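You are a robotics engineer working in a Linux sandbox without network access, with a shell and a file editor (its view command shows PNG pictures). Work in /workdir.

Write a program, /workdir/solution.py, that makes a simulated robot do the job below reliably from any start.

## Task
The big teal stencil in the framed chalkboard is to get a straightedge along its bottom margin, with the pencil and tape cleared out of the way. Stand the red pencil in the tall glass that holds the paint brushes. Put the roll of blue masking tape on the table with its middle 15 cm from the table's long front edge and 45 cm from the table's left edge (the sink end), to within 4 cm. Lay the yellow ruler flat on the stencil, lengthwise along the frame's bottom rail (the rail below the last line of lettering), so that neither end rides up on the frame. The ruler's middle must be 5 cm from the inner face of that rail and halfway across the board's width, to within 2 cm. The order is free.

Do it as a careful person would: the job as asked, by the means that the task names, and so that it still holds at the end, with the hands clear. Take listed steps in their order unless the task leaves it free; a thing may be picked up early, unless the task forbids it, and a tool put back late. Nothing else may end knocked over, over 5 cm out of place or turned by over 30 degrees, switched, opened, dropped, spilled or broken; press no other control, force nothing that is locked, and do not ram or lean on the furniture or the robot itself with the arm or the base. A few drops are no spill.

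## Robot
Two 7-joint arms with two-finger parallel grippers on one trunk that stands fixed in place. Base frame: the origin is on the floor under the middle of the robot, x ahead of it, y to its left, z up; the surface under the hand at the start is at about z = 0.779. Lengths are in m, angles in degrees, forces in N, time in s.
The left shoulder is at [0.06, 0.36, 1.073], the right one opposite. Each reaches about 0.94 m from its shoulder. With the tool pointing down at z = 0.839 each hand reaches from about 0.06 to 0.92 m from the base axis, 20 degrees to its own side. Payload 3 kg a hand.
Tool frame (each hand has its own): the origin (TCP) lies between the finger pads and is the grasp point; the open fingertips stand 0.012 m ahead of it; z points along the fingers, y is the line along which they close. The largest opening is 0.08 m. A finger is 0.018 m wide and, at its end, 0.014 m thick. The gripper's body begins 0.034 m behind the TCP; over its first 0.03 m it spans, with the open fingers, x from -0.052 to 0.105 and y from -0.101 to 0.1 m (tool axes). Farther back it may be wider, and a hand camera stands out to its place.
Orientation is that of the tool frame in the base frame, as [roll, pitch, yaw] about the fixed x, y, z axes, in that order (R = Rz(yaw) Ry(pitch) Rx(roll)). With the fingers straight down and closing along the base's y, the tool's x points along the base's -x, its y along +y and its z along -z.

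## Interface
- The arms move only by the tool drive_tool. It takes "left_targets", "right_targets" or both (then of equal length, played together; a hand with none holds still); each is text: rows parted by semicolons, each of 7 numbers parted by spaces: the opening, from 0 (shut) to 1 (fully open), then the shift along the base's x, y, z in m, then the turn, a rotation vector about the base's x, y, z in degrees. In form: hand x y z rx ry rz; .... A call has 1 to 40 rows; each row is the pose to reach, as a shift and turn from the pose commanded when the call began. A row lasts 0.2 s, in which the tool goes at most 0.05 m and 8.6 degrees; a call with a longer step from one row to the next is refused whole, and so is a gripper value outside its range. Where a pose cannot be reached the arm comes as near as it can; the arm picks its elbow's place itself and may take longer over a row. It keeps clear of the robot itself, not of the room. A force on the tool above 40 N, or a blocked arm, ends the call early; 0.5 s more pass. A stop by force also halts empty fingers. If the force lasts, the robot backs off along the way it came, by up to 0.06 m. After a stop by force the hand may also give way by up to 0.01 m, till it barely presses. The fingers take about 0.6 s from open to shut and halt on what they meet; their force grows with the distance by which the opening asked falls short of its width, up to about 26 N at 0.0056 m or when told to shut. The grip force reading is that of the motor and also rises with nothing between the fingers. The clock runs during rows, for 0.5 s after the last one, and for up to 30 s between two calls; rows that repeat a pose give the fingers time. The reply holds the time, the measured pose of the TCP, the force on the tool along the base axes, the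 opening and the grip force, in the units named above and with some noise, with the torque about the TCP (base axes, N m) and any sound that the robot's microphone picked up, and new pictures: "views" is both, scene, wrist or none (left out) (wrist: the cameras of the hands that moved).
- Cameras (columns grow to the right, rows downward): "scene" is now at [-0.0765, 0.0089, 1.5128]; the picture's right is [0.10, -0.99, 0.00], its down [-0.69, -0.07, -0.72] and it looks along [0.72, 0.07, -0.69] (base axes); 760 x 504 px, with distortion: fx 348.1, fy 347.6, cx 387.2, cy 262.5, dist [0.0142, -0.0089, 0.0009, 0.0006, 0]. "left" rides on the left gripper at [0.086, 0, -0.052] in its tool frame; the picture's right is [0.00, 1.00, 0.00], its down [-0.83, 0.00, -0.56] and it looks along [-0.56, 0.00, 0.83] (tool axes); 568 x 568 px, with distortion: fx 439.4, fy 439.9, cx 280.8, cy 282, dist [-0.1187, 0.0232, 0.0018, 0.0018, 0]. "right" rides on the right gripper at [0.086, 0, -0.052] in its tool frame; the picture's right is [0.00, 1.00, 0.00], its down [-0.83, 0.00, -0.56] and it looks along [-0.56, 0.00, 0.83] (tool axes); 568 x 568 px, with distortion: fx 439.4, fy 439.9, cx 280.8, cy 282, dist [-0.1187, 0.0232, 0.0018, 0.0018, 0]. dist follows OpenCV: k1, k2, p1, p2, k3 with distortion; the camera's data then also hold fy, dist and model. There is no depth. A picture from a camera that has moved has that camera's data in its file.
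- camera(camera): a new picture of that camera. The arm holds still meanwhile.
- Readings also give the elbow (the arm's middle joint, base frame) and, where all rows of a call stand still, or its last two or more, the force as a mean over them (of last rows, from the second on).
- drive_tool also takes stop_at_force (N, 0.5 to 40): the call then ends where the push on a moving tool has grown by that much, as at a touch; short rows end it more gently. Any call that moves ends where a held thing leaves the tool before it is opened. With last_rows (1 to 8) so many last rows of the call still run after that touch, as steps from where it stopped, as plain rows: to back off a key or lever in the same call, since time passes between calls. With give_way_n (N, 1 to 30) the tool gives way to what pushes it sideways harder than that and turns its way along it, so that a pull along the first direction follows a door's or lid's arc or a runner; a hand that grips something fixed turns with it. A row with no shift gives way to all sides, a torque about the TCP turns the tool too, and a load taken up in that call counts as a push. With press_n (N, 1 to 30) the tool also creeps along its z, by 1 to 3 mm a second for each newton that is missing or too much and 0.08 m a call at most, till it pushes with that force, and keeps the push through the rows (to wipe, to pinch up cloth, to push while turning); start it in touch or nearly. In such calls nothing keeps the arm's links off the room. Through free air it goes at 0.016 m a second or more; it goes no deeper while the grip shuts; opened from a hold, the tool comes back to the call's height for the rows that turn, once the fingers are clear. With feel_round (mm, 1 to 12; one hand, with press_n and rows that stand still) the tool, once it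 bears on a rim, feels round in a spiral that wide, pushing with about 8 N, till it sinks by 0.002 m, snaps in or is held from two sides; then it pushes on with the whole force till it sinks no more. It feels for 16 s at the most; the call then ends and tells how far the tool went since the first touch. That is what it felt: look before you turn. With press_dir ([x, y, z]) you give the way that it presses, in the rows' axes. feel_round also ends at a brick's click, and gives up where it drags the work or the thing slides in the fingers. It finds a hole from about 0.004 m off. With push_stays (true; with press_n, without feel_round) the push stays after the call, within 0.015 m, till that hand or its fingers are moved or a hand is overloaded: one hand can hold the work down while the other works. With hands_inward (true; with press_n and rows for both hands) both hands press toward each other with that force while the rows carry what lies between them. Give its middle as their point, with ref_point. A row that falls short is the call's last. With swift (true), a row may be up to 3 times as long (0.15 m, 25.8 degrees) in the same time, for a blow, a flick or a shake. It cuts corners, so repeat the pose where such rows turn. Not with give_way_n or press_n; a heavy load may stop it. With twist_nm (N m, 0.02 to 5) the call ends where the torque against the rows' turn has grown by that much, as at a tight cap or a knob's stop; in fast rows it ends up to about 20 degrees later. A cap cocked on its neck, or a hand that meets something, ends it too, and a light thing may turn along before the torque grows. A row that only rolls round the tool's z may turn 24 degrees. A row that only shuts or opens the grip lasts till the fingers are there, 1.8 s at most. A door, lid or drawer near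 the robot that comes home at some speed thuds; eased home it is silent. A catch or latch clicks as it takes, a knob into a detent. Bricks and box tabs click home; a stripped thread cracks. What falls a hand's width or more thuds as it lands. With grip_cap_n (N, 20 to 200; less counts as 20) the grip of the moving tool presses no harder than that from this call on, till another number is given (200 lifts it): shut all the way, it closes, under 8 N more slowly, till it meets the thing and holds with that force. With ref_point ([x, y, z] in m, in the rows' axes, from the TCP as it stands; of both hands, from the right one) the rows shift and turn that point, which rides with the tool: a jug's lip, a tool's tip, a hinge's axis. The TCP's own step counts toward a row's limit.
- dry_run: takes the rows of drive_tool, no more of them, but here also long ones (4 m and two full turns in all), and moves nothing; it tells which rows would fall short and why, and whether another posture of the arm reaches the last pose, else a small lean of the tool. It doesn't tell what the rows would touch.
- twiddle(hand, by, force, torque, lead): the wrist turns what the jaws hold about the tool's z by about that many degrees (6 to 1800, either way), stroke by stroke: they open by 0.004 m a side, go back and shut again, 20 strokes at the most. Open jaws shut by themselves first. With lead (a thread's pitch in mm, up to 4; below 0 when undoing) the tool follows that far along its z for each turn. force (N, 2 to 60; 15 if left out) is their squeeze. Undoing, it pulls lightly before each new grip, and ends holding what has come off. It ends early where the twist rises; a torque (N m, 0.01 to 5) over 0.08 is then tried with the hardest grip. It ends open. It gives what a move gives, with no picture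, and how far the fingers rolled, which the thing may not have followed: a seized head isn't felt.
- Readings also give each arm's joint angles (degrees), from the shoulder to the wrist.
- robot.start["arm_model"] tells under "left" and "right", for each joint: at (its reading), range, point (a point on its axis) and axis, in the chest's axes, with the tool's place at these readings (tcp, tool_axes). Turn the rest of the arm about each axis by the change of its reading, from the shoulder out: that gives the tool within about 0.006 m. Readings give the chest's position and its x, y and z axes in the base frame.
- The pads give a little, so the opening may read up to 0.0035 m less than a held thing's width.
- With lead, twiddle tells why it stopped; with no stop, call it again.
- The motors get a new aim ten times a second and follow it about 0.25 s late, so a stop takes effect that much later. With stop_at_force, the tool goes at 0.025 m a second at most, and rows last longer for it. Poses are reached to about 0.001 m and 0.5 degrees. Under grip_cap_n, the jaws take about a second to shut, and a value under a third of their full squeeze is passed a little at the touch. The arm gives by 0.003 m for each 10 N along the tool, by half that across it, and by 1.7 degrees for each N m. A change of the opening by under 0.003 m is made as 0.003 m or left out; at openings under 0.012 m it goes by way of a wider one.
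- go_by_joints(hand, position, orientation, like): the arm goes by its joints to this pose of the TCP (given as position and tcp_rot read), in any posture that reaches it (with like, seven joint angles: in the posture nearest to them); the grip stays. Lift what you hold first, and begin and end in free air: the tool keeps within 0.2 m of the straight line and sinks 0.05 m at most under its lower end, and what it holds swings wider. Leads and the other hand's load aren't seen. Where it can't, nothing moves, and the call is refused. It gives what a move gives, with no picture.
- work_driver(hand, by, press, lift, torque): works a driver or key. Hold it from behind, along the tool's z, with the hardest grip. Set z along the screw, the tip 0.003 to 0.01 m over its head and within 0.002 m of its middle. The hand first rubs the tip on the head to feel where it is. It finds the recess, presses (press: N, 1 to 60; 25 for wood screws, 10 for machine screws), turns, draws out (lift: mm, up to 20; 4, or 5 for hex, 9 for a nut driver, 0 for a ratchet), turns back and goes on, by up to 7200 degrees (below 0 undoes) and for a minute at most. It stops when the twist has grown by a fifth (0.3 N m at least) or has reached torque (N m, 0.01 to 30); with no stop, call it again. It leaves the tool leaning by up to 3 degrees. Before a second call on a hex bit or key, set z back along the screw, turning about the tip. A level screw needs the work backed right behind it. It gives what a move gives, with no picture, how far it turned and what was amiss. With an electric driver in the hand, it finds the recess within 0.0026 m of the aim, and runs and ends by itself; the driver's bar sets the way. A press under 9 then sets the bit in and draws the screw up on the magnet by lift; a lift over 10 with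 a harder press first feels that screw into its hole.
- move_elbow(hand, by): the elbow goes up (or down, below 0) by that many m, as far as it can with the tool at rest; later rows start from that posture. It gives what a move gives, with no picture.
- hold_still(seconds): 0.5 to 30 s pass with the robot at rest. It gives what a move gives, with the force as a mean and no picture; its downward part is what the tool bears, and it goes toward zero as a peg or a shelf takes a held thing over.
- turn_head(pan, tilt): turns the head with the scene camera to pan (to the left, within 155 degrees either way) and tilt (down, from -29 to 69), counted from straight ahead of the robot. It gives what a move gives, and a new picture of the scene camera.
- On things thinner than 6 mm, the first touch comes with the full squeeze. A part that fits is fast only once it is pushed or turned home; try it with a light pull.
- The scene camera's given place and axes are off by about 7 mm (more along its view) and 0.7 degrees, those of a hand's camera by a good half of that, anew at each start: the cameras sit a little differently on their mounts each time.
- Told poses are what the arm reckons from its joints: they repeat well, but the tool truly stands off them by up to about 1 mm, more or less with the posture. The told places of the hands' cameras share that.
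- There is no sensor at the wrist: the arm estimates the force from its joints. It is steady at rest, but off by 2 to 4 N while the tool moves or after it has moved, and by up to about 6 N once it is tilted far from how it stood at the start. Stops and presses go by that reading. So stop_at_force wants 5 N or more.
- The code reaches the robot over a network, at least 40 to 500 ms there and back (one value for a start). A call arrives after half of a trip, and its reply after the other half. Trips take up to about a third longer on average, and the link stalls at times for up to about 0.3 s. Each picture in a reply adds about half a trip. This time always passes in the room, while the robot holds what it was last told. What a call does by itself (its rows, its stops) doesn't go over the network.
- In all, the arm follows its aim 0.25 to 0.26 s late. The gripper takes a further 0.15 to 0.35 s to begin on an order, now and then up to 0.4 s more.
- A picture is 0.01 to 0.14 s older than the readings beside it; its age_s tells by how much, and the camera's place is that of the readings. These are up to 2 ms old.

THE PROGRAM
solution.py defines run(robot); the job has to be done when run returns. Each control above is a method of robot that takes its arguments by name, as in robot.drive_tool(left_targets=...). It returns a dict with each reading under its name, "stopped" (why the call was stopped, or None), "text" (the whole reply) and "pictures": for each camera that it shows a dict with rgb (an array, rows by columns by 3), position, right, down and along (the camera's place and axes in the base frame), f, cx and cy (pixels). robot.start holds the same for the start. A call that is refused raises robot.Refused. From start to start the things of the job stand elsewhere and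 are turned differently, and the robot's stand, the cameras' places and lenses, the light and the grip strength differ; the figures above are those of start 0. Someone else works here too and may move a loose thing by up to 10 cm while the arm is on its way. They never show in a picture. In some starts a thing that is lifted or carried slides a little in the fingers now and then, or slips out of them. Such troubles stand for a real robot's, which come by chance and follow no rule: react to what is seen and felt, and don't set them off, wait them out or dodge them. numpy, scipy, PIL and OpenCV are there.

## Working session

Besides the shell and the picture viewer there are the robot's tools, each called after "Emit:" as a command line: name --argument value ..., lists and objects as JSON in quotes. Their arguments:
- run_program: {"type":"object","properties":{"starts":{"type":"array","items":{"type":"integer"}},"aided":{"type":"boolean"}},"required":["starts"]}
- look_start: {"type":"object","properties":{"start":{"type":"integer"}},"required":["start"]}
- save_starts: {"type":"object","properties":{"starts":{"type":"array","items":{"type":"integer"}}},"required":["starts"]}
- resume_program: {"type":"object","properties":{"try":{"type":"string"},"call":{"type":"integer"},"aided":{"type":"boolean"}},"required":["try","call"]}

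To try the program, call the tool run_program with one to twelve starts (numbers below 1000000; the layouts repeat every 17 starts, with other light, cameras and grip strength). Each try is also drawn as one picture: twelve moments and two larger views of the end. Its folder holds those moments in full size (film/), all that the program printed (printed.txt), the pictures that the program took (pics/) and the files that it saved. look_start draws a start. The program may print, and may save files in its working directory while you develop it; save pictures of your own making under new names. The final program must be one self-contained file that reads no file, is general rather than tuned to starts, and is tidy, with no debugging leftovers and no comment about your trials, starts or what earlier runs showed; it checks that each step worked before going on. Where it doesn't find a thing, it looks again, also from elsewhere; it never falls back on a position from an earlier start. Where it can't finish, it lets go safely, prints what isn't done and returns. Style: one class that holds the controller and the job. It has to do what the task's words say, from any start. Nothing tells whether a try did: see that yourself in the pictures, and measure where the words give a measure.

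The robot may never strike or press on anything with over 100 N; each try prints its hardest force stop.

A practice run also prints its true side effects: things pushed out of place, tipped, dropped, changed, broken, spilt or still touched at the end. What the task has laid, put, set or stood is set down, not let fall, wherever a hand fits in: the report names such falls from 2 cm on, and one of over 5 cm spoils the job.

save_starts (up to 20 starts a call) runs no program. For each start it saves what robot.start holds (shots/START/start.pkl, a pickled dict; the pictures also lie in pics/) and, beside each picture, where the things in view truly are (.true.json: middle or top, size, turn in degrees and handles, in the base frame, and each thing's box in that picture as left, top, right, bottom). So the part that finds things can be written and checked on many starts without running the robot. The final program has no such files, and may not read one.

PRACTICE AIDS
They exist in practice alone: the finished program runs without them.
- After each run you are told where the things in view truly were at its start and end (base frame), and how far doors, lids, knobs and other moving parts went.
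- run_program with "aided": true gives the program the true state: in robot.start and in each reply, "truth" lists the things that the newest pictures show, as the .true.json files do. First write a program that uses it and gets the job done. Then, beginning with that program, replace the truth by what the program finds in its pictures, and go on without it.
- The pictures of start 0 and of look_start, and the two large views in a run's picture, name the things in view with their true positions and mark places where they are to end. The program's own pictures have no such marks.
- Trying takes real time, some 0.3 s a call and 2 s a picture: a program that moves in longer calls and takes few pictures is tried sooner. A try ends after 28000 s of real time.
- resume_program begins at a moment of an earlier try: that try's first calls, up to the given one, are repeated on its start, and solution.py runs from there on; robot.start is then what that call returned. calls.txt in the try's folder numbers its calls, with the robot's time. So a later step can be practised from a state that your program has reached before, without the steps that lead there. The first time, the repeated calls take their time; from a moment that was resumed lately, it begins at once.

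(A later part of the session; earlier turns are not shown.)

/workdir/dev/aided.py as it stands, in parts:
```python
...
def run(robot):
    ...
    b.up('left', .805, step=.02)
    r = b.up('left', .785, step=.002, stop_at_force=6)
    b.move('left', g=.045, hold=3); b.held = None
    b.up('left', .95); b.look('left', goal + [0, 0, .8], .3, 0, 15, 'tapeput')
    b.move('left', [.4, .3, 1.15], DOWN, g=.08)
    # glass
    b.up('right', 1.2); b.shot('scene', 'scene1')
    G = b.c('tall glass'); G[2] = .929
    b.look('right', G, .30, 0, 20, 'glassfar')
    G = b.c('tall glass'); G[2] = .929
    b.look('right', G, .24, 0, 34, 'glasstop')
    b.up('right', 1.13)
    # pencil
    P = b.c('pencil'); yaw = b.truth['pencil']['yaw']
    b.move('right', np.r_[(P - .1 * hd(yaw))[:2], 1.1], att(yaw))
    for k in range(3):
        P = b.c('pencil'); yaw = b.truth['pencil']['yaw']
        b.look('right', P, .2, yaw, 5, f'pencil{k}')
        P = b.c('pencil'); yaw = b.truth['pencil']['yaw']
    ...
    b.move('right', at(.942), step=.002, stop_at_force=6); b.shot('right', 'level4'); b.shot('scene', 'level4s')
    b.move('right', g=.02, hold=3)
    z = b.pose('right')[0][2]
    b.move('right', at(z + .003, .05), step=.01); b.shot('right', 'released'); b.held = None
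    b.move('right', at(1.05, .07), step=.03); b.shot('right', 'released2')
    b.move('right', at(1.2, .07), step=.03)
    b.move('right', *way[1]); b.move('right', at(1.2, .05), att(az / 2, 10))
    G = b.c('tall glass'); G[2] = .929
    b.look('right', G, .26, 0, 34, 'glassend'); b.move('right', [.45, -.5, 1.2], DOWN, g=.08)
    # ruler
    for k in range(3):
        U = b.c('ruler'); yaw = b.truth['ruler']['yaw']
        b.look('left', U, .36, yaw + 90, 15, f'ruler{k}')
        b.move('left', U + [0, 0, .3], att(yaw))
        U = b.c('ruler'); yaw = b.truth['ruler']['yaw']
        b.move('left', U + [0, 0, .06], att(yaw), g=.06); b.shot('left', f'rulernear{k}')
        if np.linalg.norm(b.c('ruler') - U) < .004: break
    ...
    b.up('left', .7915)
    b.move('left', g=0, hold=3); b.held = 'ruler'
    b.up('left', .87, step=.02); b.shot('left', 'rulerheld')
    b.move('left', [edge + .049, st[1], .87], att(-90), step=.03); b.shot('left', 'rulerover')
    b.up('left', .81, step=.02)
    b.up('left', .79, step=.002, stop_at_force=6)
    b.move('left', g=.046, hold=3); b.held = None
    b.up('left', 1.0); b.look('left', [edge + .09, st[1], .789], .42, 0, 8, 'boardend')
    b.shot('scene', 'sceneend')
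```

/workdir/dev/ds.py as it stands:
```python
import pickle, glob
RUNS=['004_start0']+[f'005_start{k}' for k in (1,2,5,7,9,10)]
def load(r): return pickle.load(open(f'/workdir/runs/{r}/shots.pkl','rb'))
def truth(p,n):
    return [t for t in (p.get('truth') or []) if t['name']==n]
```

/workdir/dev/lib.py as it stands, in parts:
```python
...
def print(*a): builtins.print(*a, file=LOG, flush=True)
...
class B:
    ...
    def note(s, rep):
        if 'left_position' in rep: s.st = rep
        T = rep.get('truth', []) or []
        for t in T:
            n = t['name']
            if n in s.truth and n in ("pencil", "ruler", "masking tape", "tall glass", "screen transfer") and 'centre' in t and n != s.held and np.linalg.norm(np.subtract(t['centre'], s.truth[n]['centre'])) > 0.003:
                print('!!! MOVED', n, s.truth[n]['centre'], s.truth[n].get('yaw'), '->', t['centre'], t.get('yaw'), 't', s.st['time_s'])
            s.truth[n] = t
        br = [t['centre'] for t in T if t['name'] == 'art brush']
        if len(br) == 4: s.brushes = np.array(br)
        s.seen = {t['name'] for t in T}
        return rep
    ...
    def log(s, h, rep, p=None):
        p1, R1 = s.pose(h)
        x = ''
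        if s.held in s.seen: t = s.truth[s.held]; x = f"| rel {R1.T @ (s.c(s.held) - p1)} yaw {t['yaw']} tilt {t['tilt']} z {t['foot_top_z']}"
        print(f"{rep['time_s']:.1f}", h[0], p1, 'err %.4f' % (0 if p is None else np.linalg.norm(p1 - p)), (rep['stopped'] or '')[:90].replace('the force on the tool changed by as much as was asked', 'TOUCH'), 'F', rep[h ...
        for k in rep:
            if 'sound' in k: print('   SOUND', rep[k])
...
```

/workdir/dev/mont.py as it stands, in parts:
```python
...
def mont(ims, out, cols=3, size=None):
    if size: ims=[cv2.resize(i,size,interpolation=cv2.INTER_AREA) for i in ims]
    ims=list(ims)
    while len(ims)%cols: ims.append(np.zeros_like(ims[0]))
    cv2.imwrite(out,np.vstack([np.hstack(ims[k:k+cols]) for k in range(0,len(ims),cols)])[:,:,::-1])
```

View /workdir/dev/a.png

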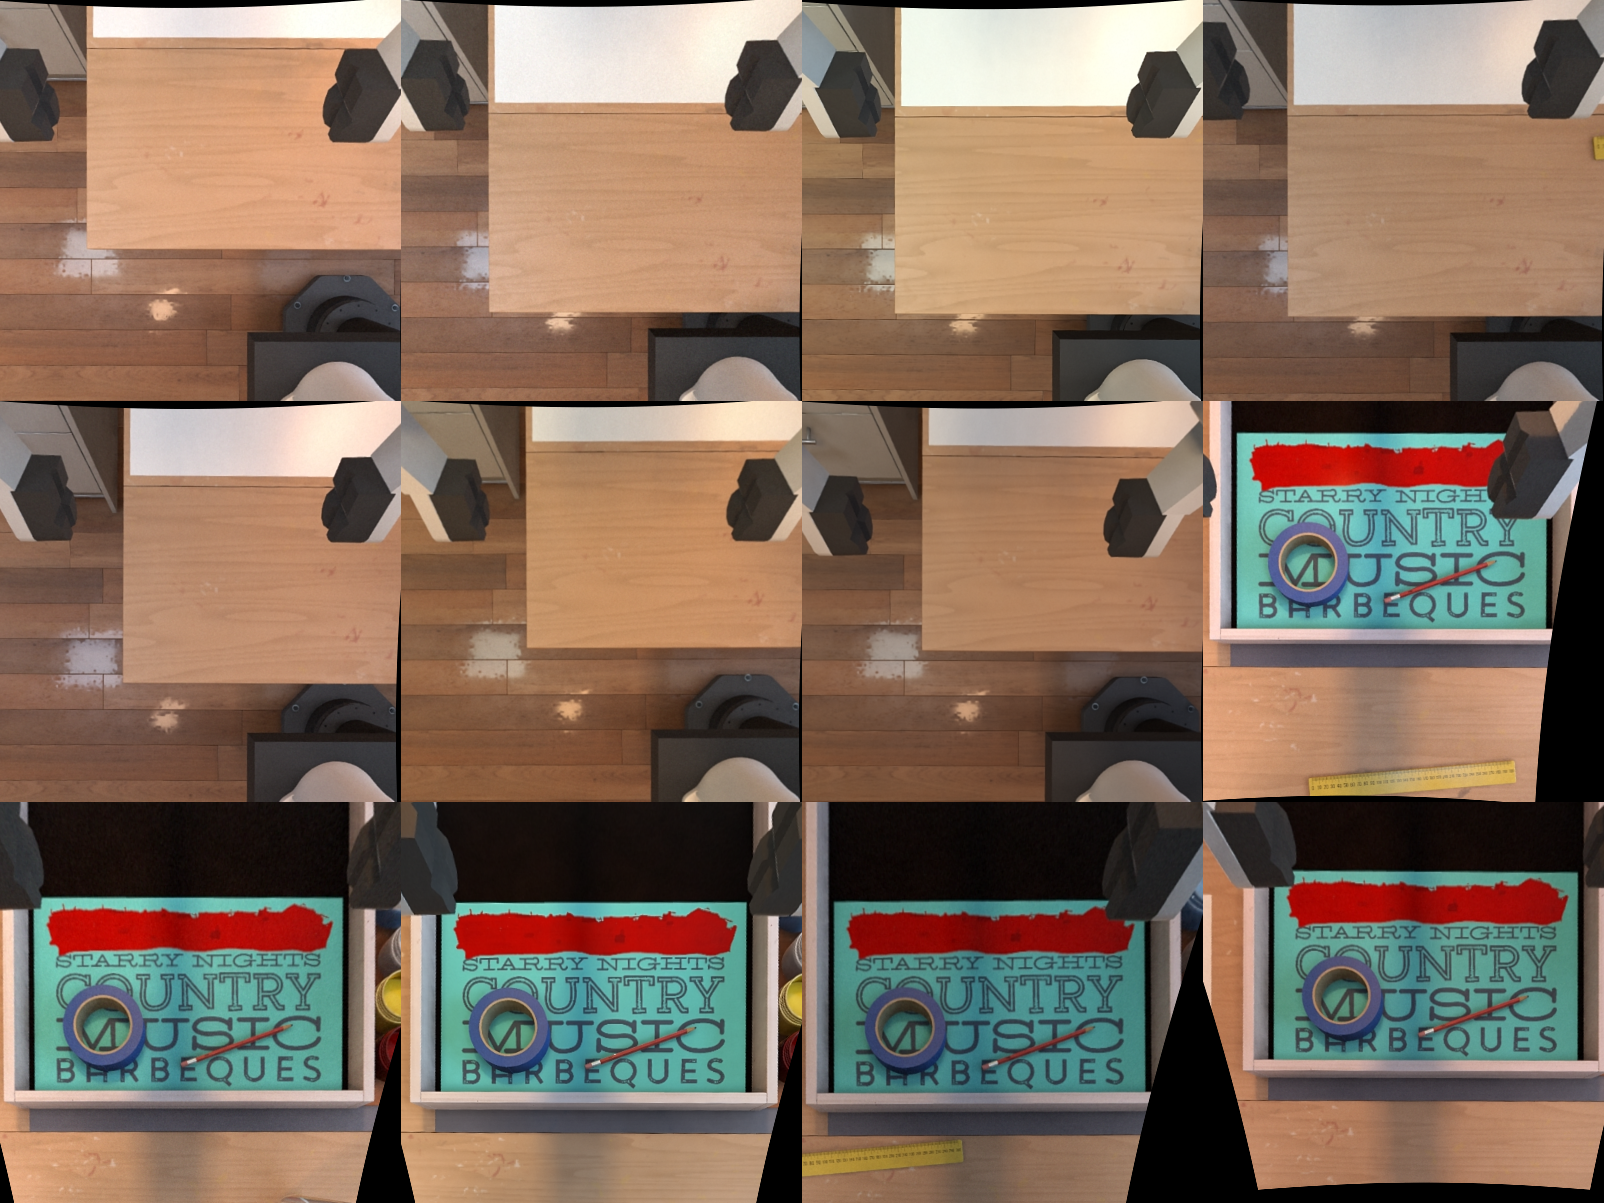

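```bash
cd /workdir/dev && cat > see.py <<'E'
import itertools

import cv2
import numpy as np
from scipy.spatial.transform import Rotation


class Job:
    TABLE_Z = 0.779
    STENCIL_Z = TABLE_Z + 0.010
    RAIL_Z = TABLE_Z + 0.049
    RIM_Z, RIM_RADIUS = TABLE_Z + 0.150, 0.031
    RULER_LENGTH, RULER_WIDTH = 0.312, 0.034
    PENCIL_LENGTH, PENCIL_WIDTH = 0.172, 0.0075
    PENCIL_RED, PENCIL_CAP = 0.128, 0.025
    TAPE_HEIGHT = 0.025

    @staticmethod
    def heading(angle):
        return np.array([np.cos(np.radians(angle)), np.sin(np.radians(angle))])

    @staticmethod
    def bearing(vector):
        return np.degrees(np.arctan2(vector[1], vector[0]))

    @staticmethod
    def wrap(angle, period=360):
        return (angle + period / 2) % period - period / 2

    def grid(self, centre, angle, half_length, half_width, cell):
        along, across = (np.arange(-round(h / cell), round(h / cell) + 1) * cell for h in (half_length, half_width))
        return centre + along[:, None, None] * self.heading(angle) + across[:, None] * self.heading(angle + 90)

    def sample(self, picture, points, z):
        axes = np.array([picture["right"], picture["down"], picture["along"]])
        offset = np.dstack([points, np.full(points.shape[:2], z)]) - picture["position"]
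        x, y, depth = np.moveaxis(offset @ axes.T, 2, 0)
        x, y = x / np.maximum(depth, 1e-3), y / np.maximum(depth, 1e-3)
        k1, k2, p1, p2, k3 = picture["dist"]
        r2 = np.minimum(x * x + y * y, 3)
        radial = 1 + r2 * (k1 + r2 * (k2 + r2 * k3))
        u = picture["cx"] + picture["f"] * (x * radial + 2 * p1 * x * y + p2 * (r2 + 2 * x * x))
        v = picture["cy"] + picture["fy"] * (y * radial + 2 * p2 * x * y + p1 * (r2 + 2 * y * y))
        u, v = np.float32(u), np.float32(v)
        shown = (cv2.remap(picture["clear"], u, v, cv2.INTER_NEAREST) > 0) & (depth > 0) & (r2 < 3)
        return cv2.remap(picture["smooth"], u, v, cv2.INTER_LINEAR), shown

    def prepare(self, picture, opening=None):
        rgb = np.float32(picture["rgb"])
        clear = np.zeros(rgb.shape[:2], np.uint8)
        clear[3:-3, 3:-3] = 1
        if opening is not None:
            v, u = np.indices(clear.shape)
            down = (v - picture["cy"]) / picture["fy"]
            aside = np.abs(u - picture["cx"]) / picture["f"]
            clear[(down > 0.26) & (aside > opening / 2 / 0.105 - 0.06)] = 0
        return dict(picture, smooth=cv2.GaussianBlur(rgb, (0, 0), 0.7), clear=clear)

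    @staticmethod
    def tint(rgb, colour):
        r, g, b = np.moveaxis(rgb, -1, 0)
        warm, green = r - b, 2 * g - r - b
        lead = {"yellow": np.minimum(warm, green), "red": np.minimum(warm, -green),
                "teal": np.minimum(g, b) - r, "blue": b - np.maximum(r, g)}[colour]
        return lead / (rgb.max(-1) + 15)

    def see_corner(self, picture, centre):
        cell, best = 0.003, (0, None, None)
        for angle in np.arange(-15, 15.5, 1.0):
            points = self.grid(centre, angle, 0.3, 0.3, cell)
            rgb, shown = self.sample(picture, points, self.TABLE_Z)
            light = np.log(rgb.sum(2) + 15)
            wood = shown & (rgb[..., 2] < 0.82 * rgb[..., 0]) & (rgb[..., 1] < rgb[..., 0])
            edges = []
            for axis, inward, box, anchor in ((0, 1, (70, 1), (69, 0)), (1, -1, (1, 60), (0, 0))):
                step = np.roll(light, -inward, axis) - np.roll(light, inward, axis)
                step *= np.roll(wood, -2 * inward, axis) & np.roll(shown, 2 * inward, axis)
                edges.append(cv2.blur(np.clip(step / 0.15, 0, 1), box, anchor=anchor, borderType=cv2.BORDER_CONSTANT))
            score = np.sqrt(np.abs(edges[0] * edges[1]))
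            cell_at = np.unravel_index(score.argmax(), score.shape)
            if score[cell_at] > best[0]:
                best = (score[cell_at], points[cell_at], angle)
        return best

    def see_stencil(self, picture, centre, reach):
        cell = 0.003
        points = self.grid(centre, 0, reach, reach, cell)
        rgb, shown = self.sample(picture, points, self.STENCIL_Z)
        teal = np.uint8(shown & (self.tint(rgb, "teal") > 0.18))
        count, labels, stats, _ = cv2.connectedComponentsWithStats(cv2.morphologyEx(teal, cv2.MORPH_CLOSE, np.ones((5, 5))))
        if count < 2 or stats[1:, cv2.CC_STAT_AREA].max() * cell ** 2 < 0.03:
            return None
        own = (labels == 1 + stats[1:, cv2.CC_STAT_AREA].argmax()) & (teal > 0)
        middle, size, angle = cv2.minAreaRect(np.float32(points[own]))
        return np.array(middle), angle + 90 * (size[0] > size[1]), min(size), max(size)

    def see_bar(self, picture, colour, length, width, z, centre, reach, angles, full):
        cell = width / 6
        span, best = round(length / cell) | 1, None
        for angle in angles:
            points = self.grid(centre, angle, reach + length / 2, reach + width * 2, cell)
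            rgb, shown = self.sample(picture, points, z)
            tint = np.maximum(self.tint(rgb, colour), 0) * shown
            core, flank = cv2.blur(tint, (5, 1)), cv2.blur(tint, (2, 1), anchor=(0, 0))
            ridge = core - np.maximum(np.roll(flank, 5, 1), np.roll(flank, -4, 1))
            shown = cv2.erode(np.uint8(shown), np.ones((1, 7))) > 0
            match = np.clip(ridge / full, 0, 1) * shown
            vote = np.where(shown, match + 0.2 * np.clip(ridge, 0, 1) - 0.4, 0).astype(np.float32)
            score = cv2.blur(vote, (1, span), borderType=cv2.BORDER_CONSTANT)
            score -= 0.02 * np.linalg.norm(points - centre, axis=2) / reach
            row, column = np.unravel_index(score.argmax(), score.shape)
            if best is None or score[row, column] > best[0]:
                rows = slice(max(row - span // 2, 0), row + span // 2 + 1)
                seen = shown[rows, column].sum()
                best = (score[row, column], points[row, column], angle, seen / span, match[rows, column].sum() / max(seen, 1))
        return best
E
cat > t1.py <<'E'
from ds import *; from see import *
import time, json
np.set_printoptions(precision=4,suppress=True,linewidth=200)
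J=Job()
for r in RUNS:
    s=load(r); st=truth(s['board'],'screen transfer')[0]['centre']; 
    c=J.see_corner(J.prepare(s['corner'],.08),np.array([.36,.6]))
    print(r,'corner %.2f'%c[0],c[1]-[st[0]-.147-.346,st[1]+.8],c[2],'stencil',(lambda t:(t[0]-st[:2],round(t[1],1),round(t[2],3),round(t[3],3)))(J.see_stencil(J.prepare(s['board'],.08),np.array([.7,-.07]),.4)))
for k in range(17):
    S=pickle.load(open(f'/workdir/shots/{k}/start.pkl','rb')); p=J.prepare(S['pictures']['scene'])
    T={t['name']:t for t in json.load(open(glob.glob(f'/workdir/shots/{k}/pics/*scene.true.json')[0]))['things']}
    t=J.see_stencil(p,np.array([.6,0]),.6)
    t0=time.time(); b=J.see_bar(p,'yellow',.312,.034,.782,np.array([.5,0]),.5,np.arange(-180,0,4),.2)
    print(k,t and (t[0]-T['screen transfer']['centre'][:2],round(t[1],1),round(t[2],3),round(t[3],3)),'ruler %.2f'%b[0],b[1]-T['ruler']['centre'][:2],b[2],'seen %.2f match %.2f'%b[3:],'%.1fs'%(time.time()-t0))
E
python t1.py
```

```text
004_start0 corner 0.94 [-0.2312  0.1451] 1.0 stencil (array([ 0.0035, -0.0035]), 180.0, 0.291, 0.465)
005_start1 corner 0.91 [ 0.303 -0.003] 0.0 stencil (array([-0.015 , -0.0005]), 180.0, 0.234, 0.465)
005_start2 corner 0.86 [ 0.297 -0.009] 0.0 stencil (array([-0.0165, -0.008 ]), 180.0, 0.237, 0.462)
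005_start5 corner 0.81 [-0.009  0.003] 0.0 stencil (array([ 0.0075, -0.0005]), 180.0, 0.291, 0.471)
005_start7 corner 0.96 [-0.0037 -0.0058] 1.0 stencil (array([-0.017, -0.003]), 0.0, 0.24, 0.456)
005_start9 corner 1.00 [ 0.002 -0.01 ] 0.0 stencil (array([-0.0181, -0.0065]), 0.4, 0.235, 0.457)
005_start10 corner 0.99 [-0.001 -0.001] 0.0 stencil (array([-0.0265,  0.003 ]), 0.0, 0.225, 0.45)
0 (array([ 0.043, -0.001]), 0.0, 0.276, 0.474) ruler 0.56 [ 0.0057 -0.003 ] -84 seen 1.00 match 0.92 0.4s
1 (array([0.0125, 0.005 ]), 180.0, 0.267, 0.468) ruler 0.65 [-0.0102  0.0018] -84 seen 1.00 match 1.00 0.4s
2 (array([0.0275, 0.0125]), 180.0, 0.267, 0.465) ruler 0.64 [0.0031 0.0131] -84 seen 1.00 match 0.99 0.4s
3 (array([ 0.0314, -0.0093]), 179.1, 0.274, 0.468) ruler 0.61 [ 0.0046 -0.0021] -84 seen 1.00 match 0.97 0.4s
4 (array([0.006 , 0.0175]), 0.0, 0.264, 0.453) ruler 0.63 [-0.0066  0.015 ] -84 seen 1.00 match 0.98 0.4s
5 (array([0.032, 0.005]), 180.0, 0.27, 0.468) ruler 0.55 [0.0043 0.0003] -84 seen 1.00 match 0.92 0.4s
6 (array([ 0.0165, -0.001 ]), 180.0, 0.267, 0.468) ruler 0.59 [-0.0101 -0.0032] -84 seen 1.00 match 0.95 0.5s
7 (array([0.039, 0.01 ]), 180.0, 0.27, 0.468) ruler 0.64 [0.0098 0.009 ] -84 seen 1.00 match 1.00 0.4s
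8 (array([0.0335, 0.008 ]), 0.0, 0.273, 0.468) ruler 0.63 [0.0054 0.0059] -84 seen 1.00 match 0.99 0.4s
9 (array([0.0205, 0.001 ]), 0.0, 0.267, 0.462) ruler 0.52 [-0.0051 -0.0032] -84 seen 1.00 match 0.89 0.4s
10 (array([ 0.034 , -0.0185]), 0.0, 0.264, 0.471) ruler 0.52 [ 0.0058 -0.0155] -84 seen 1.00 match 0.89 0.4s
11 (array([0.0195, 0.016 ]), 0.0, 0.261, 0.462) ruler 0.63 [0.0007 0.0117] -84 seen 1.00 match 1.00 0.4s
12 (array([0.0285, 0.0005]), 0.0, 0.273, 0.471) ruler 0.64 [-0.0058 -0.0011] -84 seen 1.00 match 1.00 0.4s
13 (array([ 0.039 , -0.0025]), 180.0, 0.27, 0.465) ruler 0.63 [ 0.0065 -0.0036] -84 seen 1.00 match 0.99 0.4s
14 (array([ 0.021 , -0.0055]), 0.0, 0.27, 0.465) ruler 0.59 [-0.0048 -0.0054] -84 seen 1.00 match 0.95 0.4s
15 (array([0.008, 0.001]), 180.0, 0.264, 0.462) ruler 0.61 [-0.0119 -0.0023] -84 seen 1.00 match 0.97 0.4s
16 (array([ 0.0315, -0.0011]), 1.1, 0.274, 0.474) ruler 0.64 [-0.001  -0.0077] -84 seen 1.00 match 1.00 0.5s
```

```bash
cd /workdir/dev && python - <<'E'
s=open('see.py').read()
s=s.replace("""            light = np.log(rgb.sum(2) + 15)
""","""            light = cv2.medianBlur(np.log(rgb.sum(2) + 15), 5)
            shown = np.pad(shown[3:-3, 3:-3], 3)
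""")
s+='''
    def see_ring(self, picture, colour, bands, z, centre, reach):
        cell = 0.001 if reach < 0.3 else 0.0015
        points = self.grid(centre, 0, reach, reach, cell)
        rgb, shown = self.sample(picture, points, z)
        if colour == "dark":
            light = rgb.sum(2)
            around = cv2.morphologyEx(light, cv2.MORPH_CLOSE, cv2.getStructuringElement(cv2.MORPH_ELLIPSE, (7, 7)))
            match = np.clip((around - light) / (around + 60) / 0.2, 0, 1)
        else:
            match = np.clip(self.tint(rgb, colour) / 0.25, 0, 1)
        radius = np.linalg.norm(self.grid(np.zeros(2), 0, bands[-1][1], bands[-1][1], cell), axis=2)
        kernel = sum(w * (b := (radius >= r0) & (radius <= r1)) / b.sum() for r0, r1, w in bands)
        score = cv2.filter2D(np.float32(match * shown), -1, kernel, borderType=cv2.BORDER_CONSTANT)
        at = np.unravel_index(score.argmax(), score.shape)
        return score[at], points[at]
'''
open('see.py','w').write(s)
E
cat > t2.py <<'E'
from ds import *; from see import *
import time, json
np.set_printoptions(precision=4,suppress=True,linewidth=200,floatmode='fixed')
J=Job()
TB=[(.030,.040,-.6),(.043,.055,1),(.066,.072,-.4)]
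GB=[(.025,.028,-.5),(.030,.032,1),(.034,.037,-.5)]
for r in RUNS:
    s=load(r); st=truth(s['board'],'screen transfer')[0]['centre']; 
    c=J.see_corner(J.prepare(s['corner'],.08),np.array([.36,.6]))
    print(r,'corner %.2f'%c[0],c[1]-[st[0]-.147-.346,st[1]+.8],c[2])
    o=''
    for k,op in (('board',.08),('tape0',.08),('tapenear0',.05),('tapeput',.045)):
        t=np.array(truth(s[k],'masking tape')[0]['centre']); sc,p=J.see_ring(J.prepare(s[k],op),'blue',TB,t[2]+.0125,t[:2]+.02,.25); o+=f' {k} {sc:.2f} {(p-t[:2])*1000}'.replace('000','')
    print('  ',o); o=''
    for k,op in (('glassfar',.08),('glasstop',.08),('glassend',.02)):
        t=np.array(truth(s[k],'tall glass')[0]['centre']); sc,p=J.see_ring(J.prepare(s[k],op),'dark',GB,.929,t[:2]+.0205,.25); o+=f' {k} {sc:.2f} {(p-t[:2])*1000}'.replace('000','')
    print('  ',o, 'false', ['%.2f'%J.see_ring(J.prepare(s[k],.08),'dark',GB,.929,np.array(s[k]['position'][:2]),.25)[0] for k in ('board','corner','tapeput','ruler0')])
for k in range(17):
    S=pickle.load(open(f'/workdir/shots/{k}/start.pkl','rb')); p=J.prepare(S['pictures']['scene'])
    T={t['name']:t for t in json.load(open(glob.glob(f'/workdir/shots/{k}/pics/*scene.true.json')[0]))['things']}
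    a=J.see_ring(p,'blue',TB,.814,np.array([.55,0]),.6); g=J.see_ring(p,'dark',GB,.929,np.array([.55,0]),.65)
    print(k,'tape %.2f'%a[0],a[1]-T['masking tape']['centre'][:2],'glass %.2f'%g[0],g[1]-T['tall glass']['centre'][:2])
E
python t2.py
```

```text
004_start0 corner 0.82 [0.0016 0.0009] -1.0
    board 0.93 [-1.0  0.0] tape0 0.88 [-3.0 -1.0] tapenear0 0.46 [-4.0 -2.0] tapeput 1.00 [-3.0 -1.0]
    glassfar 0.76 [ 1.5 -0.5] glasstop 0.77 [2.5 0.5] glassend 0.76 [2.5 0.5] false ['0.31', '0.18', '0.26', '0.34']
005_start1 corner 0.71 [0.0052 0.0021] -2.0
    board 0.93 [ 3.0 -1.0] tape0 0.88 [ 2.0 -3.0] tapenear0 0.49 [ 0.0 -4.0] tapeput 1.00 [ 1.0 -2.0]
    glassfar 0.74 [-0.5 -2.5] glasstop 0.74 [-0.5 -2.5] glassend 0.75 [-0.5 -2.5] false ['0.29', '0.11', '0.24', '0.15']
005_start2 corner 0.70 [-0.0005 -0.0064] -1.0
    board 0.94 [-1.0 -8.0] tape0 0.93 [-1.0 -6.0] tapenear0 0.63 [ 0.0 -6.0] tapeput 1.00 [-1.0 -6.0]
    glassfar 0.74 [-0.5 -0.5] glasstop 0.71 [-0.5  0.5] glassend 0.69 [-0.5  0.5] false ['0.32', '0.11', '0.26', '0.14']
005_start5 corner 0.71 [-0.0060  0.0060] 0.0
    board 0.92 [-1.0  2.0] tape0 0.89 [1.0 1.0] tapenear0 0.46 [1.0 1.0] tapeput 0.99 [0.0 2.0]
    glassfar 0.67 [-0.5 -6.5] glasstop 0.59 [-0.5 -5.5] glassend 0.55 [-0.5 -5.5] false ['0.30', '0.12', '0.27', '0.24']
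005_start7 corner 0.93 [ 0.0014 -0.0005] -2.0
    board 0.92 [-2.0 -5.0] tape0 0.87 [-3.0 -4.0] tapenear0 0.54 [-2.0 -7.0] tapeput 1.00 [-4.0 -4.0]
    glassfar 0.75 [-4.5 -0.5] glasstop 0.78 [-4.5 -0.5] glassend 0.71 [-4.5 -0.5] false ['0.30', '0.18', '0.29', '0.28']
005_start9 corner 1.00 [ 0.0004 -0.0109] 1.0
    board 0.90 [-1.0 -8.0] tape0 0.85 [-1.0 -7.0] tapenear0 0.56 [-1.0 -8.0] tapeput 0.98 [-1.0 -7.0]
    glassfar 0.85 [ 1.5 -2.5] glasstop 0.76 [ 1.5 -1.5] glassend 0.73 [ 2.5 -1.5] false ['0.30', '0.18', '0.25', '0.21']
005_start10 corner 0.99 [-0.0010 -0.0010] 0.0
    board 0.91 [-6.0  0.0] tape0 0.82 [-7.0  1.0] tapenear0 0.35 [-6.0 -5.0] tapeput 0.94 [-6.0  1.0]
    glassfar 0.73 [0.5 1.5] glasstop 0.81 [0.5 1.5] glassend 0.73 [0.5 1.5] false ['0.30', '0.18', '0.22', '0.28']
0 tape 0.51 [0.0115 0.0005] glass 0.50 [0.2720 0.1040]
1 tape 0.68 [-0.0115  0.0050] glass 0.42 [ 0.2090 -0.1410]
2 tape 0.68 [0.0050 0.0110] glass 0.41 [0.2530 0.1475]
3 tape 0.74 [ 0.0090 -0.0080] glass 0.45 [ 0.2175 -0.0440]
4 tape 0.73 [-0.0165  0.0130] glass 0.35 [0.1815 0.0075]
5 tape 0.75 [0.0065 0.0035] glass 0.53 [0.0060 0.0010]
6 tape 0.66 [-0.0075 -0.0010] glass 0.46 [-0.0055 -0.0060]
7 tape 0.68 [0.0135 0.0100] glass 0.49 [0.3190 0.0675]
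8 tape 0.68 [0.0095 0.0065] glass 0.48 [0.0075 0.0050]
9 tape 0.55 [-0.0095 -0.0005] glass 0.46 [0.1350 0.1180]
10 tape 0.59 [ 0.0055 -0.0170] glass 0.43 [ 0.0020 -0.0150]
11 tape 0.73 [-0.0060  0.0130] glass 0.38 [0.1535 0.0625]
12 tape 0.64 [0.0030 0.0005] glass 0.50 [ 0.1890 -0.0105]
13 tape 0.47 [ 0.0060 -0.0040] glass 0.44 [ 0.1480 -0.0575]
14 tape 0.62 [-0.0075 -0.0070] glass 0.45 [0.2035 0.0020]
15 tape 0.76 [-0.0130 -0.0005] glass 0.57 [-0.0080 -0.0020]
16 tape 0.59 [ 0.0015 -0.0005] glass 0.48 [0.2180 0.0930]
```

```bash
cd /workdir/dev && cat > t3.py <<'E'
from ds import *; from see import *; from cam import *
import time, json, itertools
from scipy.optimize import least_squares
np.set_printoptions(precision=1,suppress=True,linewidth=200,floatmode='fixed')
J=Job(); print(cv2.__version__)
TB=[(.030,.040,-.6),(.043,.055,1),(.066,.072,-.4)]
GB=[(.025,.028,-.5),(.030,.032,1),(.034,.037,-.5)]
def fix(p,m):
    A=axes(p); B=Rotation.from_rotvec(m[:3]).as_matrix()@A
    return dict(p,position=np.array(p['position'])+m[3:]@A,right=B[0],down=B[1],along=B[2])
def calib(pics):
    sift=cv2.SIFT_create(); F=[]
    for p in pics:
        k,d=sift.detectAndCompute(p['rgb'][...,1].copy(),None); F.append((np.array([x.pt for x in k]),d))
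    pairs=[]
    for i,j in itertools.combinations(range(len(pics)),2):
        m=cv2.BFMatcher(crossCheck=True).match(F[i][1],F[j][1])
        a=F[i][0][[x.queryIdx for x in m]]; b=F[j][0][[x.trainIdx for x in m]]
        A,B=on(pics[i],a,.789),on(pics[j],b,.789)
        ok=(np.linalg.norm(A-B,axis=1)<.025)&(np.abs(A-ST)[:,:2]<[.14,.22]).all(1)
        pairs.append((i,j,a[ok],b[ok]))
    def res(m): return np.concatenate([(on(fix(pics[i],m),a,.789)-on(fix(pics[j],m),b,.789))[:,:2].ravel()*1000 for i,j,a,b in pairs if len(a)]+[m[:3]/.007,m[3:]/.004])
    m=least_squares(res,np.zeros(6),loss='soft_l1',f_scale=.5,x_scale=.005).x
    m=least_squares(res,m,loss='cauchy',f_scale=.7,x_scale=.005).x
    return m,[len(p[2]) for p in pairs],np.median(np.abs(res(m)))
for r in RUNS:
    s=load(r); ST=np.array(truth(s['board'],'screen transfer')[0]['centre'])
    t0=time.time(); m,n,e=calib([s[k] for k in ('board','tape0','rulerover','boardend')]); o=''
    for k,op in (('board',.08),('tape0',.08),('tapenear0',.05),('tapeput',.045)):
        t=np.array(truth(s[k],'masking tape')[0]['centre']); sc,p=J.see_ring(J.prepare(fix(s[k],m),op),'blue',TB,t[2]+.0125,t[:2]+.02,.25); o+=f' {k} {sc:.2f} {(p-t[:2])*1000}'
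    print(r,np.degrees(m[:3]),m[3:]*1000,n,'%.2f'%e,'%.1fs'%(time.time()-t0),o)
E
python t3.py
python -c "
from ds import *; from see import *; from mont import *
J=Job(); ims=[]
GB=[(.025,.028,-.5),(.030,.032,1),(.034,.037,-.5)]
for k in ('glasstop','glassend'):
  for r in RUNS:
    s=load(r); p=J.prepare(s[k],.08); t=np.array(truth(s[k],'tall glass')[0]['centre']); sc,c=J.see_ring(p,'dark',GB,.929,t[:2],.1)
    rgb,_=J.sample(p,J.grid(c,0,.075,.075,.0004),.929); ims.append(np.uint8(rgb)[::-1,::-1])
mont(ims,'a.png',5)
"
```

```text
4.12.0
004_start0 [-0.2  0.0  0.3] [0.6 4.2 6.3] [333, 47, 353, 55, 211, 116] 0.17 1.1s  board 0.94 [0.0 0.0] tape0 0.89 [0.0 0.0] tapenear0 0.46 [ 0.0 -1.0] tapeput 1.00 [0.0 0.0]
005_start1 [-0.5  0.1 -0.0] [2.8 1.0 3.1] [283, 51, 454, 68, 202, 49] 0.22 1.1s  board 0.94 [-1.0 -1.0] tape0 0.90 [-1.0  0.0] tapenear0 0.49 [ 0.0 -2.0] tapeput 1.00 [-2.0  1.0]
005_start2 [ 0.0 -0.4  0.1] [ 3.7  0.2 -0.6] [292, 57, 464, 81, 221, 52] 0.52 0.8s  board 0.94 [0.0 0.0] tape0 0.93 [0.0 0.0] tapenear0 0.64 [ 1.0 -1.0] tapeput 1.00 [ 0.0 -1.0]
005_start5 [ 0.3 -0.1 -0.4] [-2.7 -0.9  8.5] [310, 33, 432, 36, 228, 32] 0.22 0.9s  board 0.93 [ 0.0 -1.0] tape0 0.92 [ 0.0 -1.0] tapenear0 0.46 [ 1.0 -2.0] tapeput 1.00 [1.0 0.0]
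005_start7 [0.2 0.2 0.3] [ 5.4  1.2 -2.3] [279, 66, 488, 111, 232, 86] 0.24 0.9s  board 0.92 [0.0 1.0] tape0 0.86 [1.0 0.0] tapenear0 0.55 [ 0.0 -1.0] tapeput 1.00 [-1.0  0.0]
005_start9 [-0.1 -0.0 -0.2] [ 6.7  1.0 -4.7] [247, 59, 430, 72, 192, 60] 0.18 0.8s  board 0.90 [0.0 0.0] tape0 0.85 [0.0 0.0] tapenear0 0.63 [ 0.0 -1.0] tapeput 1.00 [-1.0  0.0]
005_start10 [-0.0  0.4  0.3] [ 0.4  5.0 -6.5] [302, 39, 425, 68, 207, 53] 0.20 0.8s  board 0.92 [-1.0 -1.0] tape0 0.86 [-1.0 -1.0] tapenear0 0.53 [-1.0 -2.0] tapeput 1.00 [-1.0 -1.0]
```

View /workdir/dev/a.png

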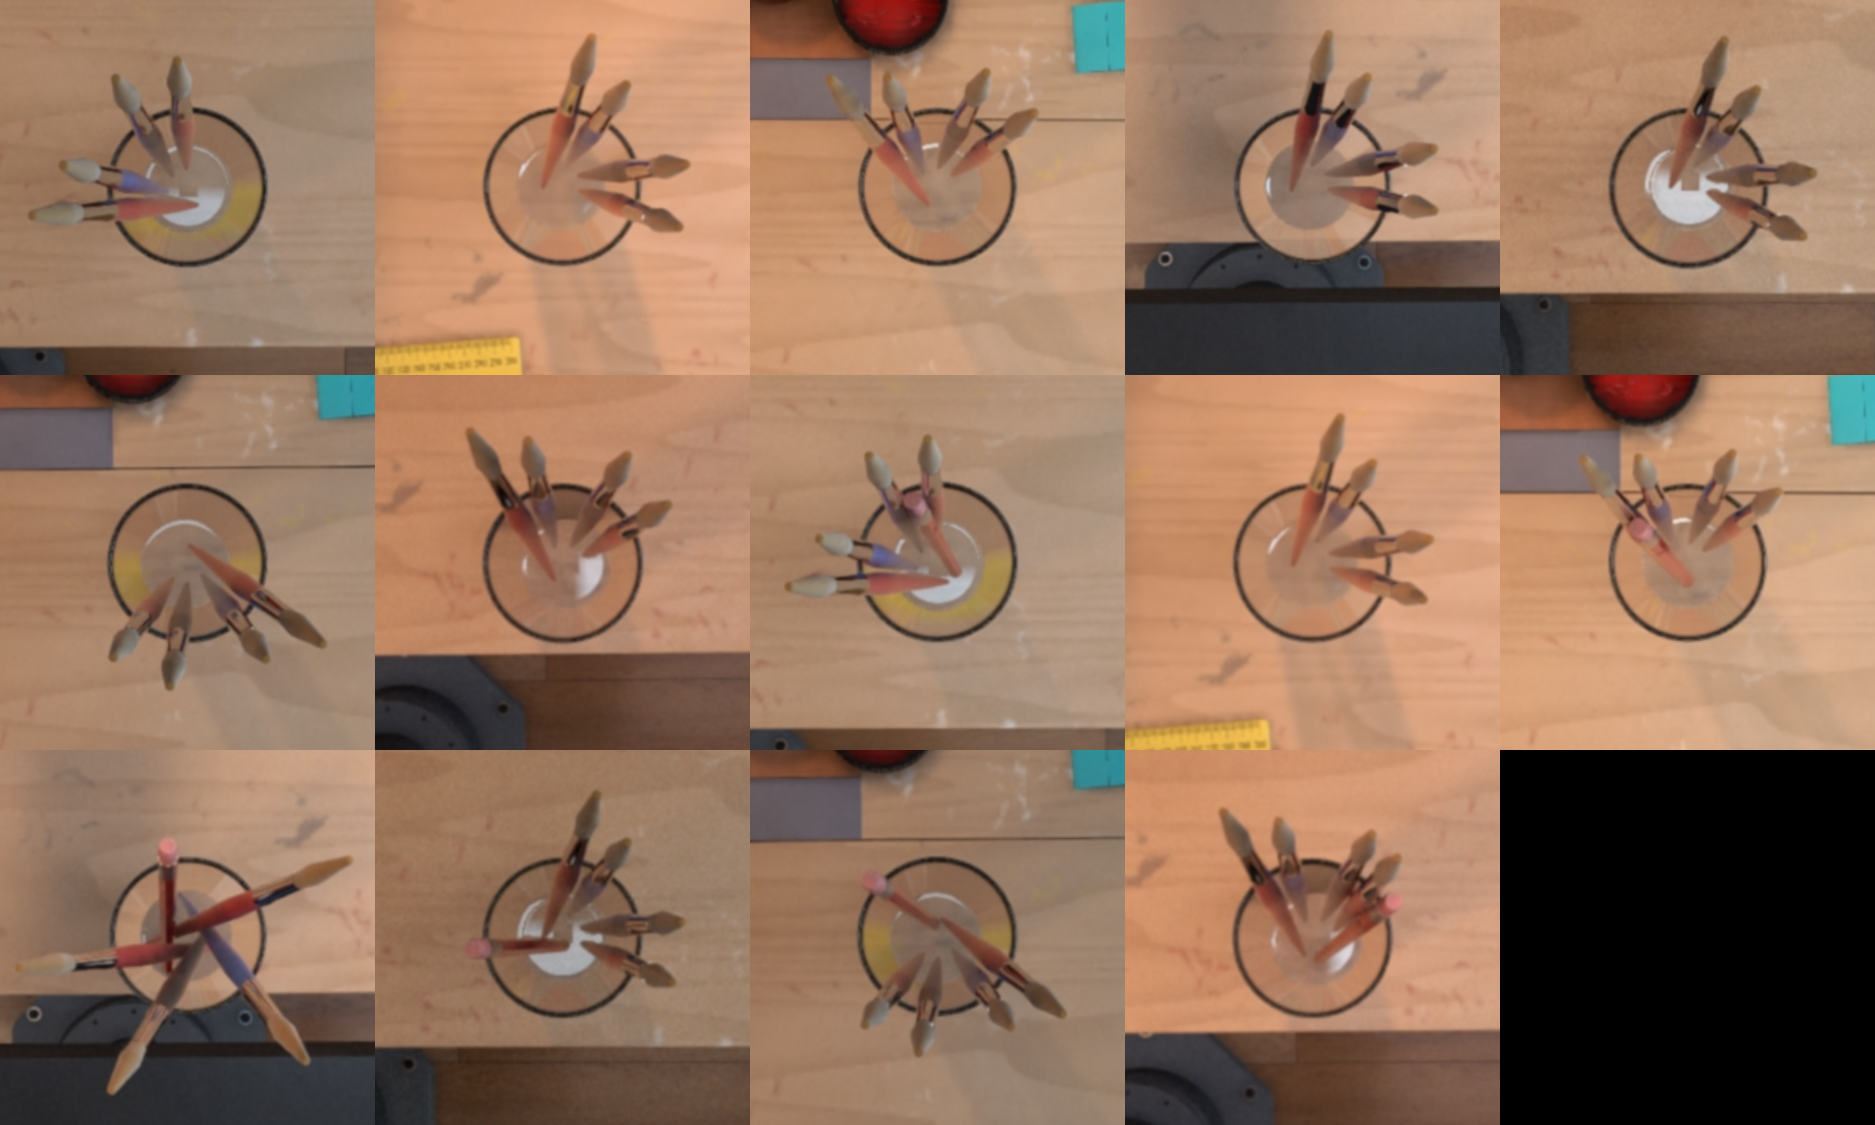

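```bash
cd /workdir/dev && cat > t4.py <<'E'
from ds import *; from see import *; from cam import *; from mont import *
from scipy import ndimage
np.set_printoptions(precision=1,suppress=True,linewidth=200,floatmode='fixed')
J=Job(); GB=[(.025,.028,-.5),(.030,.032,1),(.034,.037,-.5)]
ims=[]
for r in RUNS:
  s=load(r); o=r
  for k in ('glasstop','glassend'):
    p=J.prepare(s[k],.08); t=np.array(truth(s[k],'tall glass')[0]['centre']); sc,c=J.see_ring(p,'dark',GB,.929,t[:2],.1)
    br=np.array([b['centre'] for b in truth(s[k],'art brush')]); d=br.mean(0)-t; free=J.bearing(-d)
    ang=np.arange(0,360,3); rad=np.arange(.017,.0285,.001)
    pts=c+rad[:,None,None]*J.heading(ang).T
    rgb,_=J.sample(p,pts,.929); L=np.log(rgb+15)
    hp=np.linalg.norm(L-ndimage.median_filter(L,(1,21,1),mode='wrap'),axis=2)
    busy=np.clip(hp,0,.4).mean(0); sm=ndimage.gaussian_filter1d(busy**2,15,mode='wrap')
    f=ang[sm.argmin()]; f2=J.bearing(-(J.heading(ang)*busy**2).sum(1))
    o+=f' | {k} true {free:.0f} min {J.wrap(f-free):.0f} mean {J.wrap(f2-free):.0f}'
    g=J.grid(c,0,.048,.048,.001); rgb,_=J.sample(p,g,.929); R=np.linalg.norm(g-c,axis=2)
    table=np.percentile(rgb[(R>.034)].reshape(-1,3),60,axis=0); n=rgb/table
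    pink=np.minimum(n[...,0],n[...,2])-n[...,1]
    pk=cv2.erode(pink,cv2.getStructuringElement(cv2.MORPH_ELLIPSE,(5,5)))*(R<.043)
    i=np.unravel_index(pk.argmax(),pk.shape); o+=f' pink {pk.max():.2f} r {R[i]*1000:.0f} {n[i]*100}'
    ims.append(cv2.resize(np.uint8(np.clip(pink*800,0,255)),(200,200))[...,None].repeat(3,2))
  print(o)
mont(ims[::2]+ims[1::2],'a.png',7)
print()
for r in RUNS:
  s=load(r); o=r
  for k,op in (('board',.08),('pencil0',.08),('pencilnear0',.03),('sceneend',None),('glassfar',.08),('tapeput',.08),('boardend',.046)):
    p=J.prepare(s[k],op); t=np.array(truth(s['board'],'pencil')[0]['centre']); 
    b=J.see_bar(p,'red',.128,.0075,.7925,t[:2]+.01,.3 if 'near' not in k else .04,np.arange(-180,0,3),.25)
    d=b[1]-t[:2]; o+=f' | {k} {b[0]:.2f} ({d@J.heading(-70)*1000:.0f},{d@J.heading(20)*1000:.0f}) {b[2]} s{b[3]:.2f} m{b[4]:.2f}'
  print(o)
  o='    '
  for k,op in (('ruler0',.08),('rulernear0',.06),('boardend',.046)):
    p=J.prepare(s[k],op); t=truth(s[k],'ruler')
    if not t: continue
    t=t[0]; y=t['yaw']; t=np.array(t['centre'])
    b=J.see_bar(p,'yellow',.312,.034,t[2]+.0015,t[:2]+.01,.3 if 'near' not in k else .06,np.arange(-180,0,2),.15)
    d=b[1]-t[:2]; o+=f' | {k} {b[0]:.2f} ({d@J.heading(y)*1000:.0f},{d@J.heading(y+90)*1000:.0f}) {b[2]-y} s{b[3]:.2f} m{b[4]:.2f}'
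  print(o)
E
time python t4.py
```

```text
004_start0 | glasstop true -120 min -6 mean -8 pink 0.05 r 25 [81.8 52.2 58.5] | glassend true -120 min -6 mean -7 pink 0.11 r 23 [93.7 81.0 99.5]
005_start1 | glasstop true 129 min -3 mean -11 pink 0.01 r 16 [65.5 63.6 68.8] | glassend true 129 min -3 mean -10 pink 0.01 r 22 [53.8 50.9 59.1]
005_start2 | glasstop true -176 min -1 mean -3 pink 0.05 r 24 [64.8 45.5 54.3] | glassend true -176 min -4 mean -7 pink 0.12 r 22 [82.3 62.9 76.0]
005_start5 | glasstop true 132 min 3 mean -2 pink 0.04 r 27 [52.4 26.7 37.3] | glassend true 29 min 4 mean -25 pink 0.11 r 37 [143.4 108.9 120.8]
005_start7 | glasstop true 124 min -4 mean -8 pink 0.02 r 21 [71.2 65.5 68.6] | glassend true 124 min 35 mean -3 pink 0.13 r 32 [101.8  86.4 106.8]
005_start9 | glasstop true 16 min -1 mean 1 pink 0.02 r 25 [69.3 66.0 73.8] | glassend true 17 min -35 mean -6 pink 0.11 r 35 [105.3  80.2  92.0]
005_start10 | glasstop true 172 min -1 mean -4 pink 0.03 r 26 [46.3 32.0 38.1] | glassend true 175 min -1 mean 2 pink 0.14 r 35 [105.4  87.3 109.3]

004_start0 | board 0.67 (9,-3) -69 s1.00 m0.99 | pencil0 0.69 (12,-1) -69 s1.00 m1.00 | pencilnear0 0.67 (8,1) -69 s1.00 m1.00 | sceneend -0.18 (-477,-26) -105 s0.50 m0.09 | glassfar 0.01 (204,64) -171 s0.24 m0.47 | tapeput 0.00 (-6,13) -180 s0.00 m0.00 | boardend 0.04 (-150,170) -54 s0.09 m0.96
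     | ruler0 0.65 (2,-1) -1.0 s1.00 m1.00 | rulernear0 0.29 (-117,1) -1.0 s0.58 m0.92 | boardend 0.61 (1,-1) -1.0 s0.95 m1.00
005_start1 | board 0.65 (12,2) -69 s1.00 m0.98 | pencil0 0.66 (9,-2) -69 s1.00 m0.98 | pencilnear0 0.66 (3,-1) -69 s1.00 m0.99 | sceneend 0.20 (72,-182) -24 s1.00 m0.59 | glassfar 0.61 (5,1) -72 s1.00 m0.95 | tapeput 0.00 (-6,13) -180 s0.00 m0.00 | boardend 0.17 (86,-27) -75 s1.00 m0.54
     | ruler0 0.66 (2,-0) 1.0 s1.00 m1.00 | rulernear0 0.36 (-4,-6) -1.0 s0.64 m0.93 | boardend 0.65 (1,4) 0.0 s1.00 m1.00
005_start2 | board 0.65 (14,-3) -69 s1.00 m0.98 | pencil0 0.68 (2,-1) -69 s1.00 m0.99 | pencilnear0 0.67 (4,-1) -69 s1.00 m1.00 | sceneend 0.10 (438,-126) -45 s0.66 m0.57 | glassfar 0.03 (264,-170) -177 s1.00 m0.42 | tapeput 0.00 (-6,13) -180 s0.00 m0.00 | boardend 0.03 (198,-112) -15 s0.12 m0.75
     | ruler0 0.67 (8,-0) 1.0 s1.00 m1.00 | rulernear0 0.33 (-59,-9) 3.0 s0.58 m0.94 | boardend 0.66 (7,-1) 0.0 s1.00 m1.00
005_start5 | board 0.67 (4,-1) -69 s1.00 m0.99 | pencil0 0.69 (3,-5) -69 s1.00 m1.00 | pencilnear0 0.67 (4,-3) -69 s1.00 m1.00 | sceneend 0.16 (-109,-283) -36 s1.00 m0.55 | glassfar 0.67 (9,-2) -69 s1.00 m1.00 | tapeput 0.00 (-6,13) -180 s0.00 m0.00 | boardend 0.03 (198,-110) -15 s0.15 m0.68
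     | ruler0 0.65 (2,-1) -1.0 s1.00 m1.00 | rulernear0 0.36 (-32,-1) 1.0 s0.67 m0.90 | boardend 0.65 (-4,-1) 0.0 s1.00 m1.00
005_start7 | board 0.60 (11,-4) -69 s1.00 m0.93 | pencil0 0.69 (1,-1) -69 s1.00 m1.00 | pencilnear0 0.67 (2,0) -69 s1.00 m1.00 | sceneend -0.09 (329,-330) -75 s0.50 m0.26 | glassfar 0.11 (152,-414) -3 s0.76 m0.56 | tapeput 0.00 (-6,13) -180 s0.00 m0.00 | boardend 0.06 (268,-27) -24 s0.15 m0.89
     | ruler0 0.64 (2,-6) -1.0 s1.00 m1.00 | rulernear0 0.26 (-8,-17) 2.0 s0.42 m1.00 | boardend 0.12 (2,-0) 1.0 s0.20 m0.97
005_start9 | board 0.65 (11,-2) -69 s1.00 m0.98 | pencil0 0.70 (4,-2) -69 s1.00 m1.00 | pencilnear0 0.67 (7,-1) -69 s1.00 m1.00 | sceneend -0.09 (439,-162) -51 s0.50 m0.28 | glassfar 0.01 (341,162) -171 s0.15 m0.59 | tapeput 0.00 (-6,13) -180 s0.00 m0.00 | boardend 0.07 (260,-28) -21 s0.22 m0.76
     | ruler0 0.64 (8,-1) -1.0 s1.00 m0.99 | rulernear0 0.28 (-38,-6) -1.0 s0.65 m0.81 | boardend 0.64 (7,-1) 0.0 s1.00 m1.00
005_start10 | board 0.63 (-2,-3) -69 s1.00 m0.97 | pencil0 0.70 (3,3) -69 s1.00 m1.00 | pencilnear0 0.67 (7,3) -69 s1.00 m1.00 | sceneend 0.42 (106,-310) -27 s1.00 m0.80 | glassfar 0.48 (3,2) -69 s0.79 m0.94 | tapeput 0.00 (-6,13) -180 s0.00 m0.00 | boardend 0.10 (214,143) -27 s0.17 m0.95
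     | ruler0 0.62 (-4,-6) -1.0 s1.00 m0.98 | rulernear0 0.28 (-77,-2) 1.0 s0.53 m0.94 | boardend 0.62 (-4,-7) 0.0 s1.00 m0.98
real	2m31.150s
user	2m30.897s
sys	0m4.935s
```

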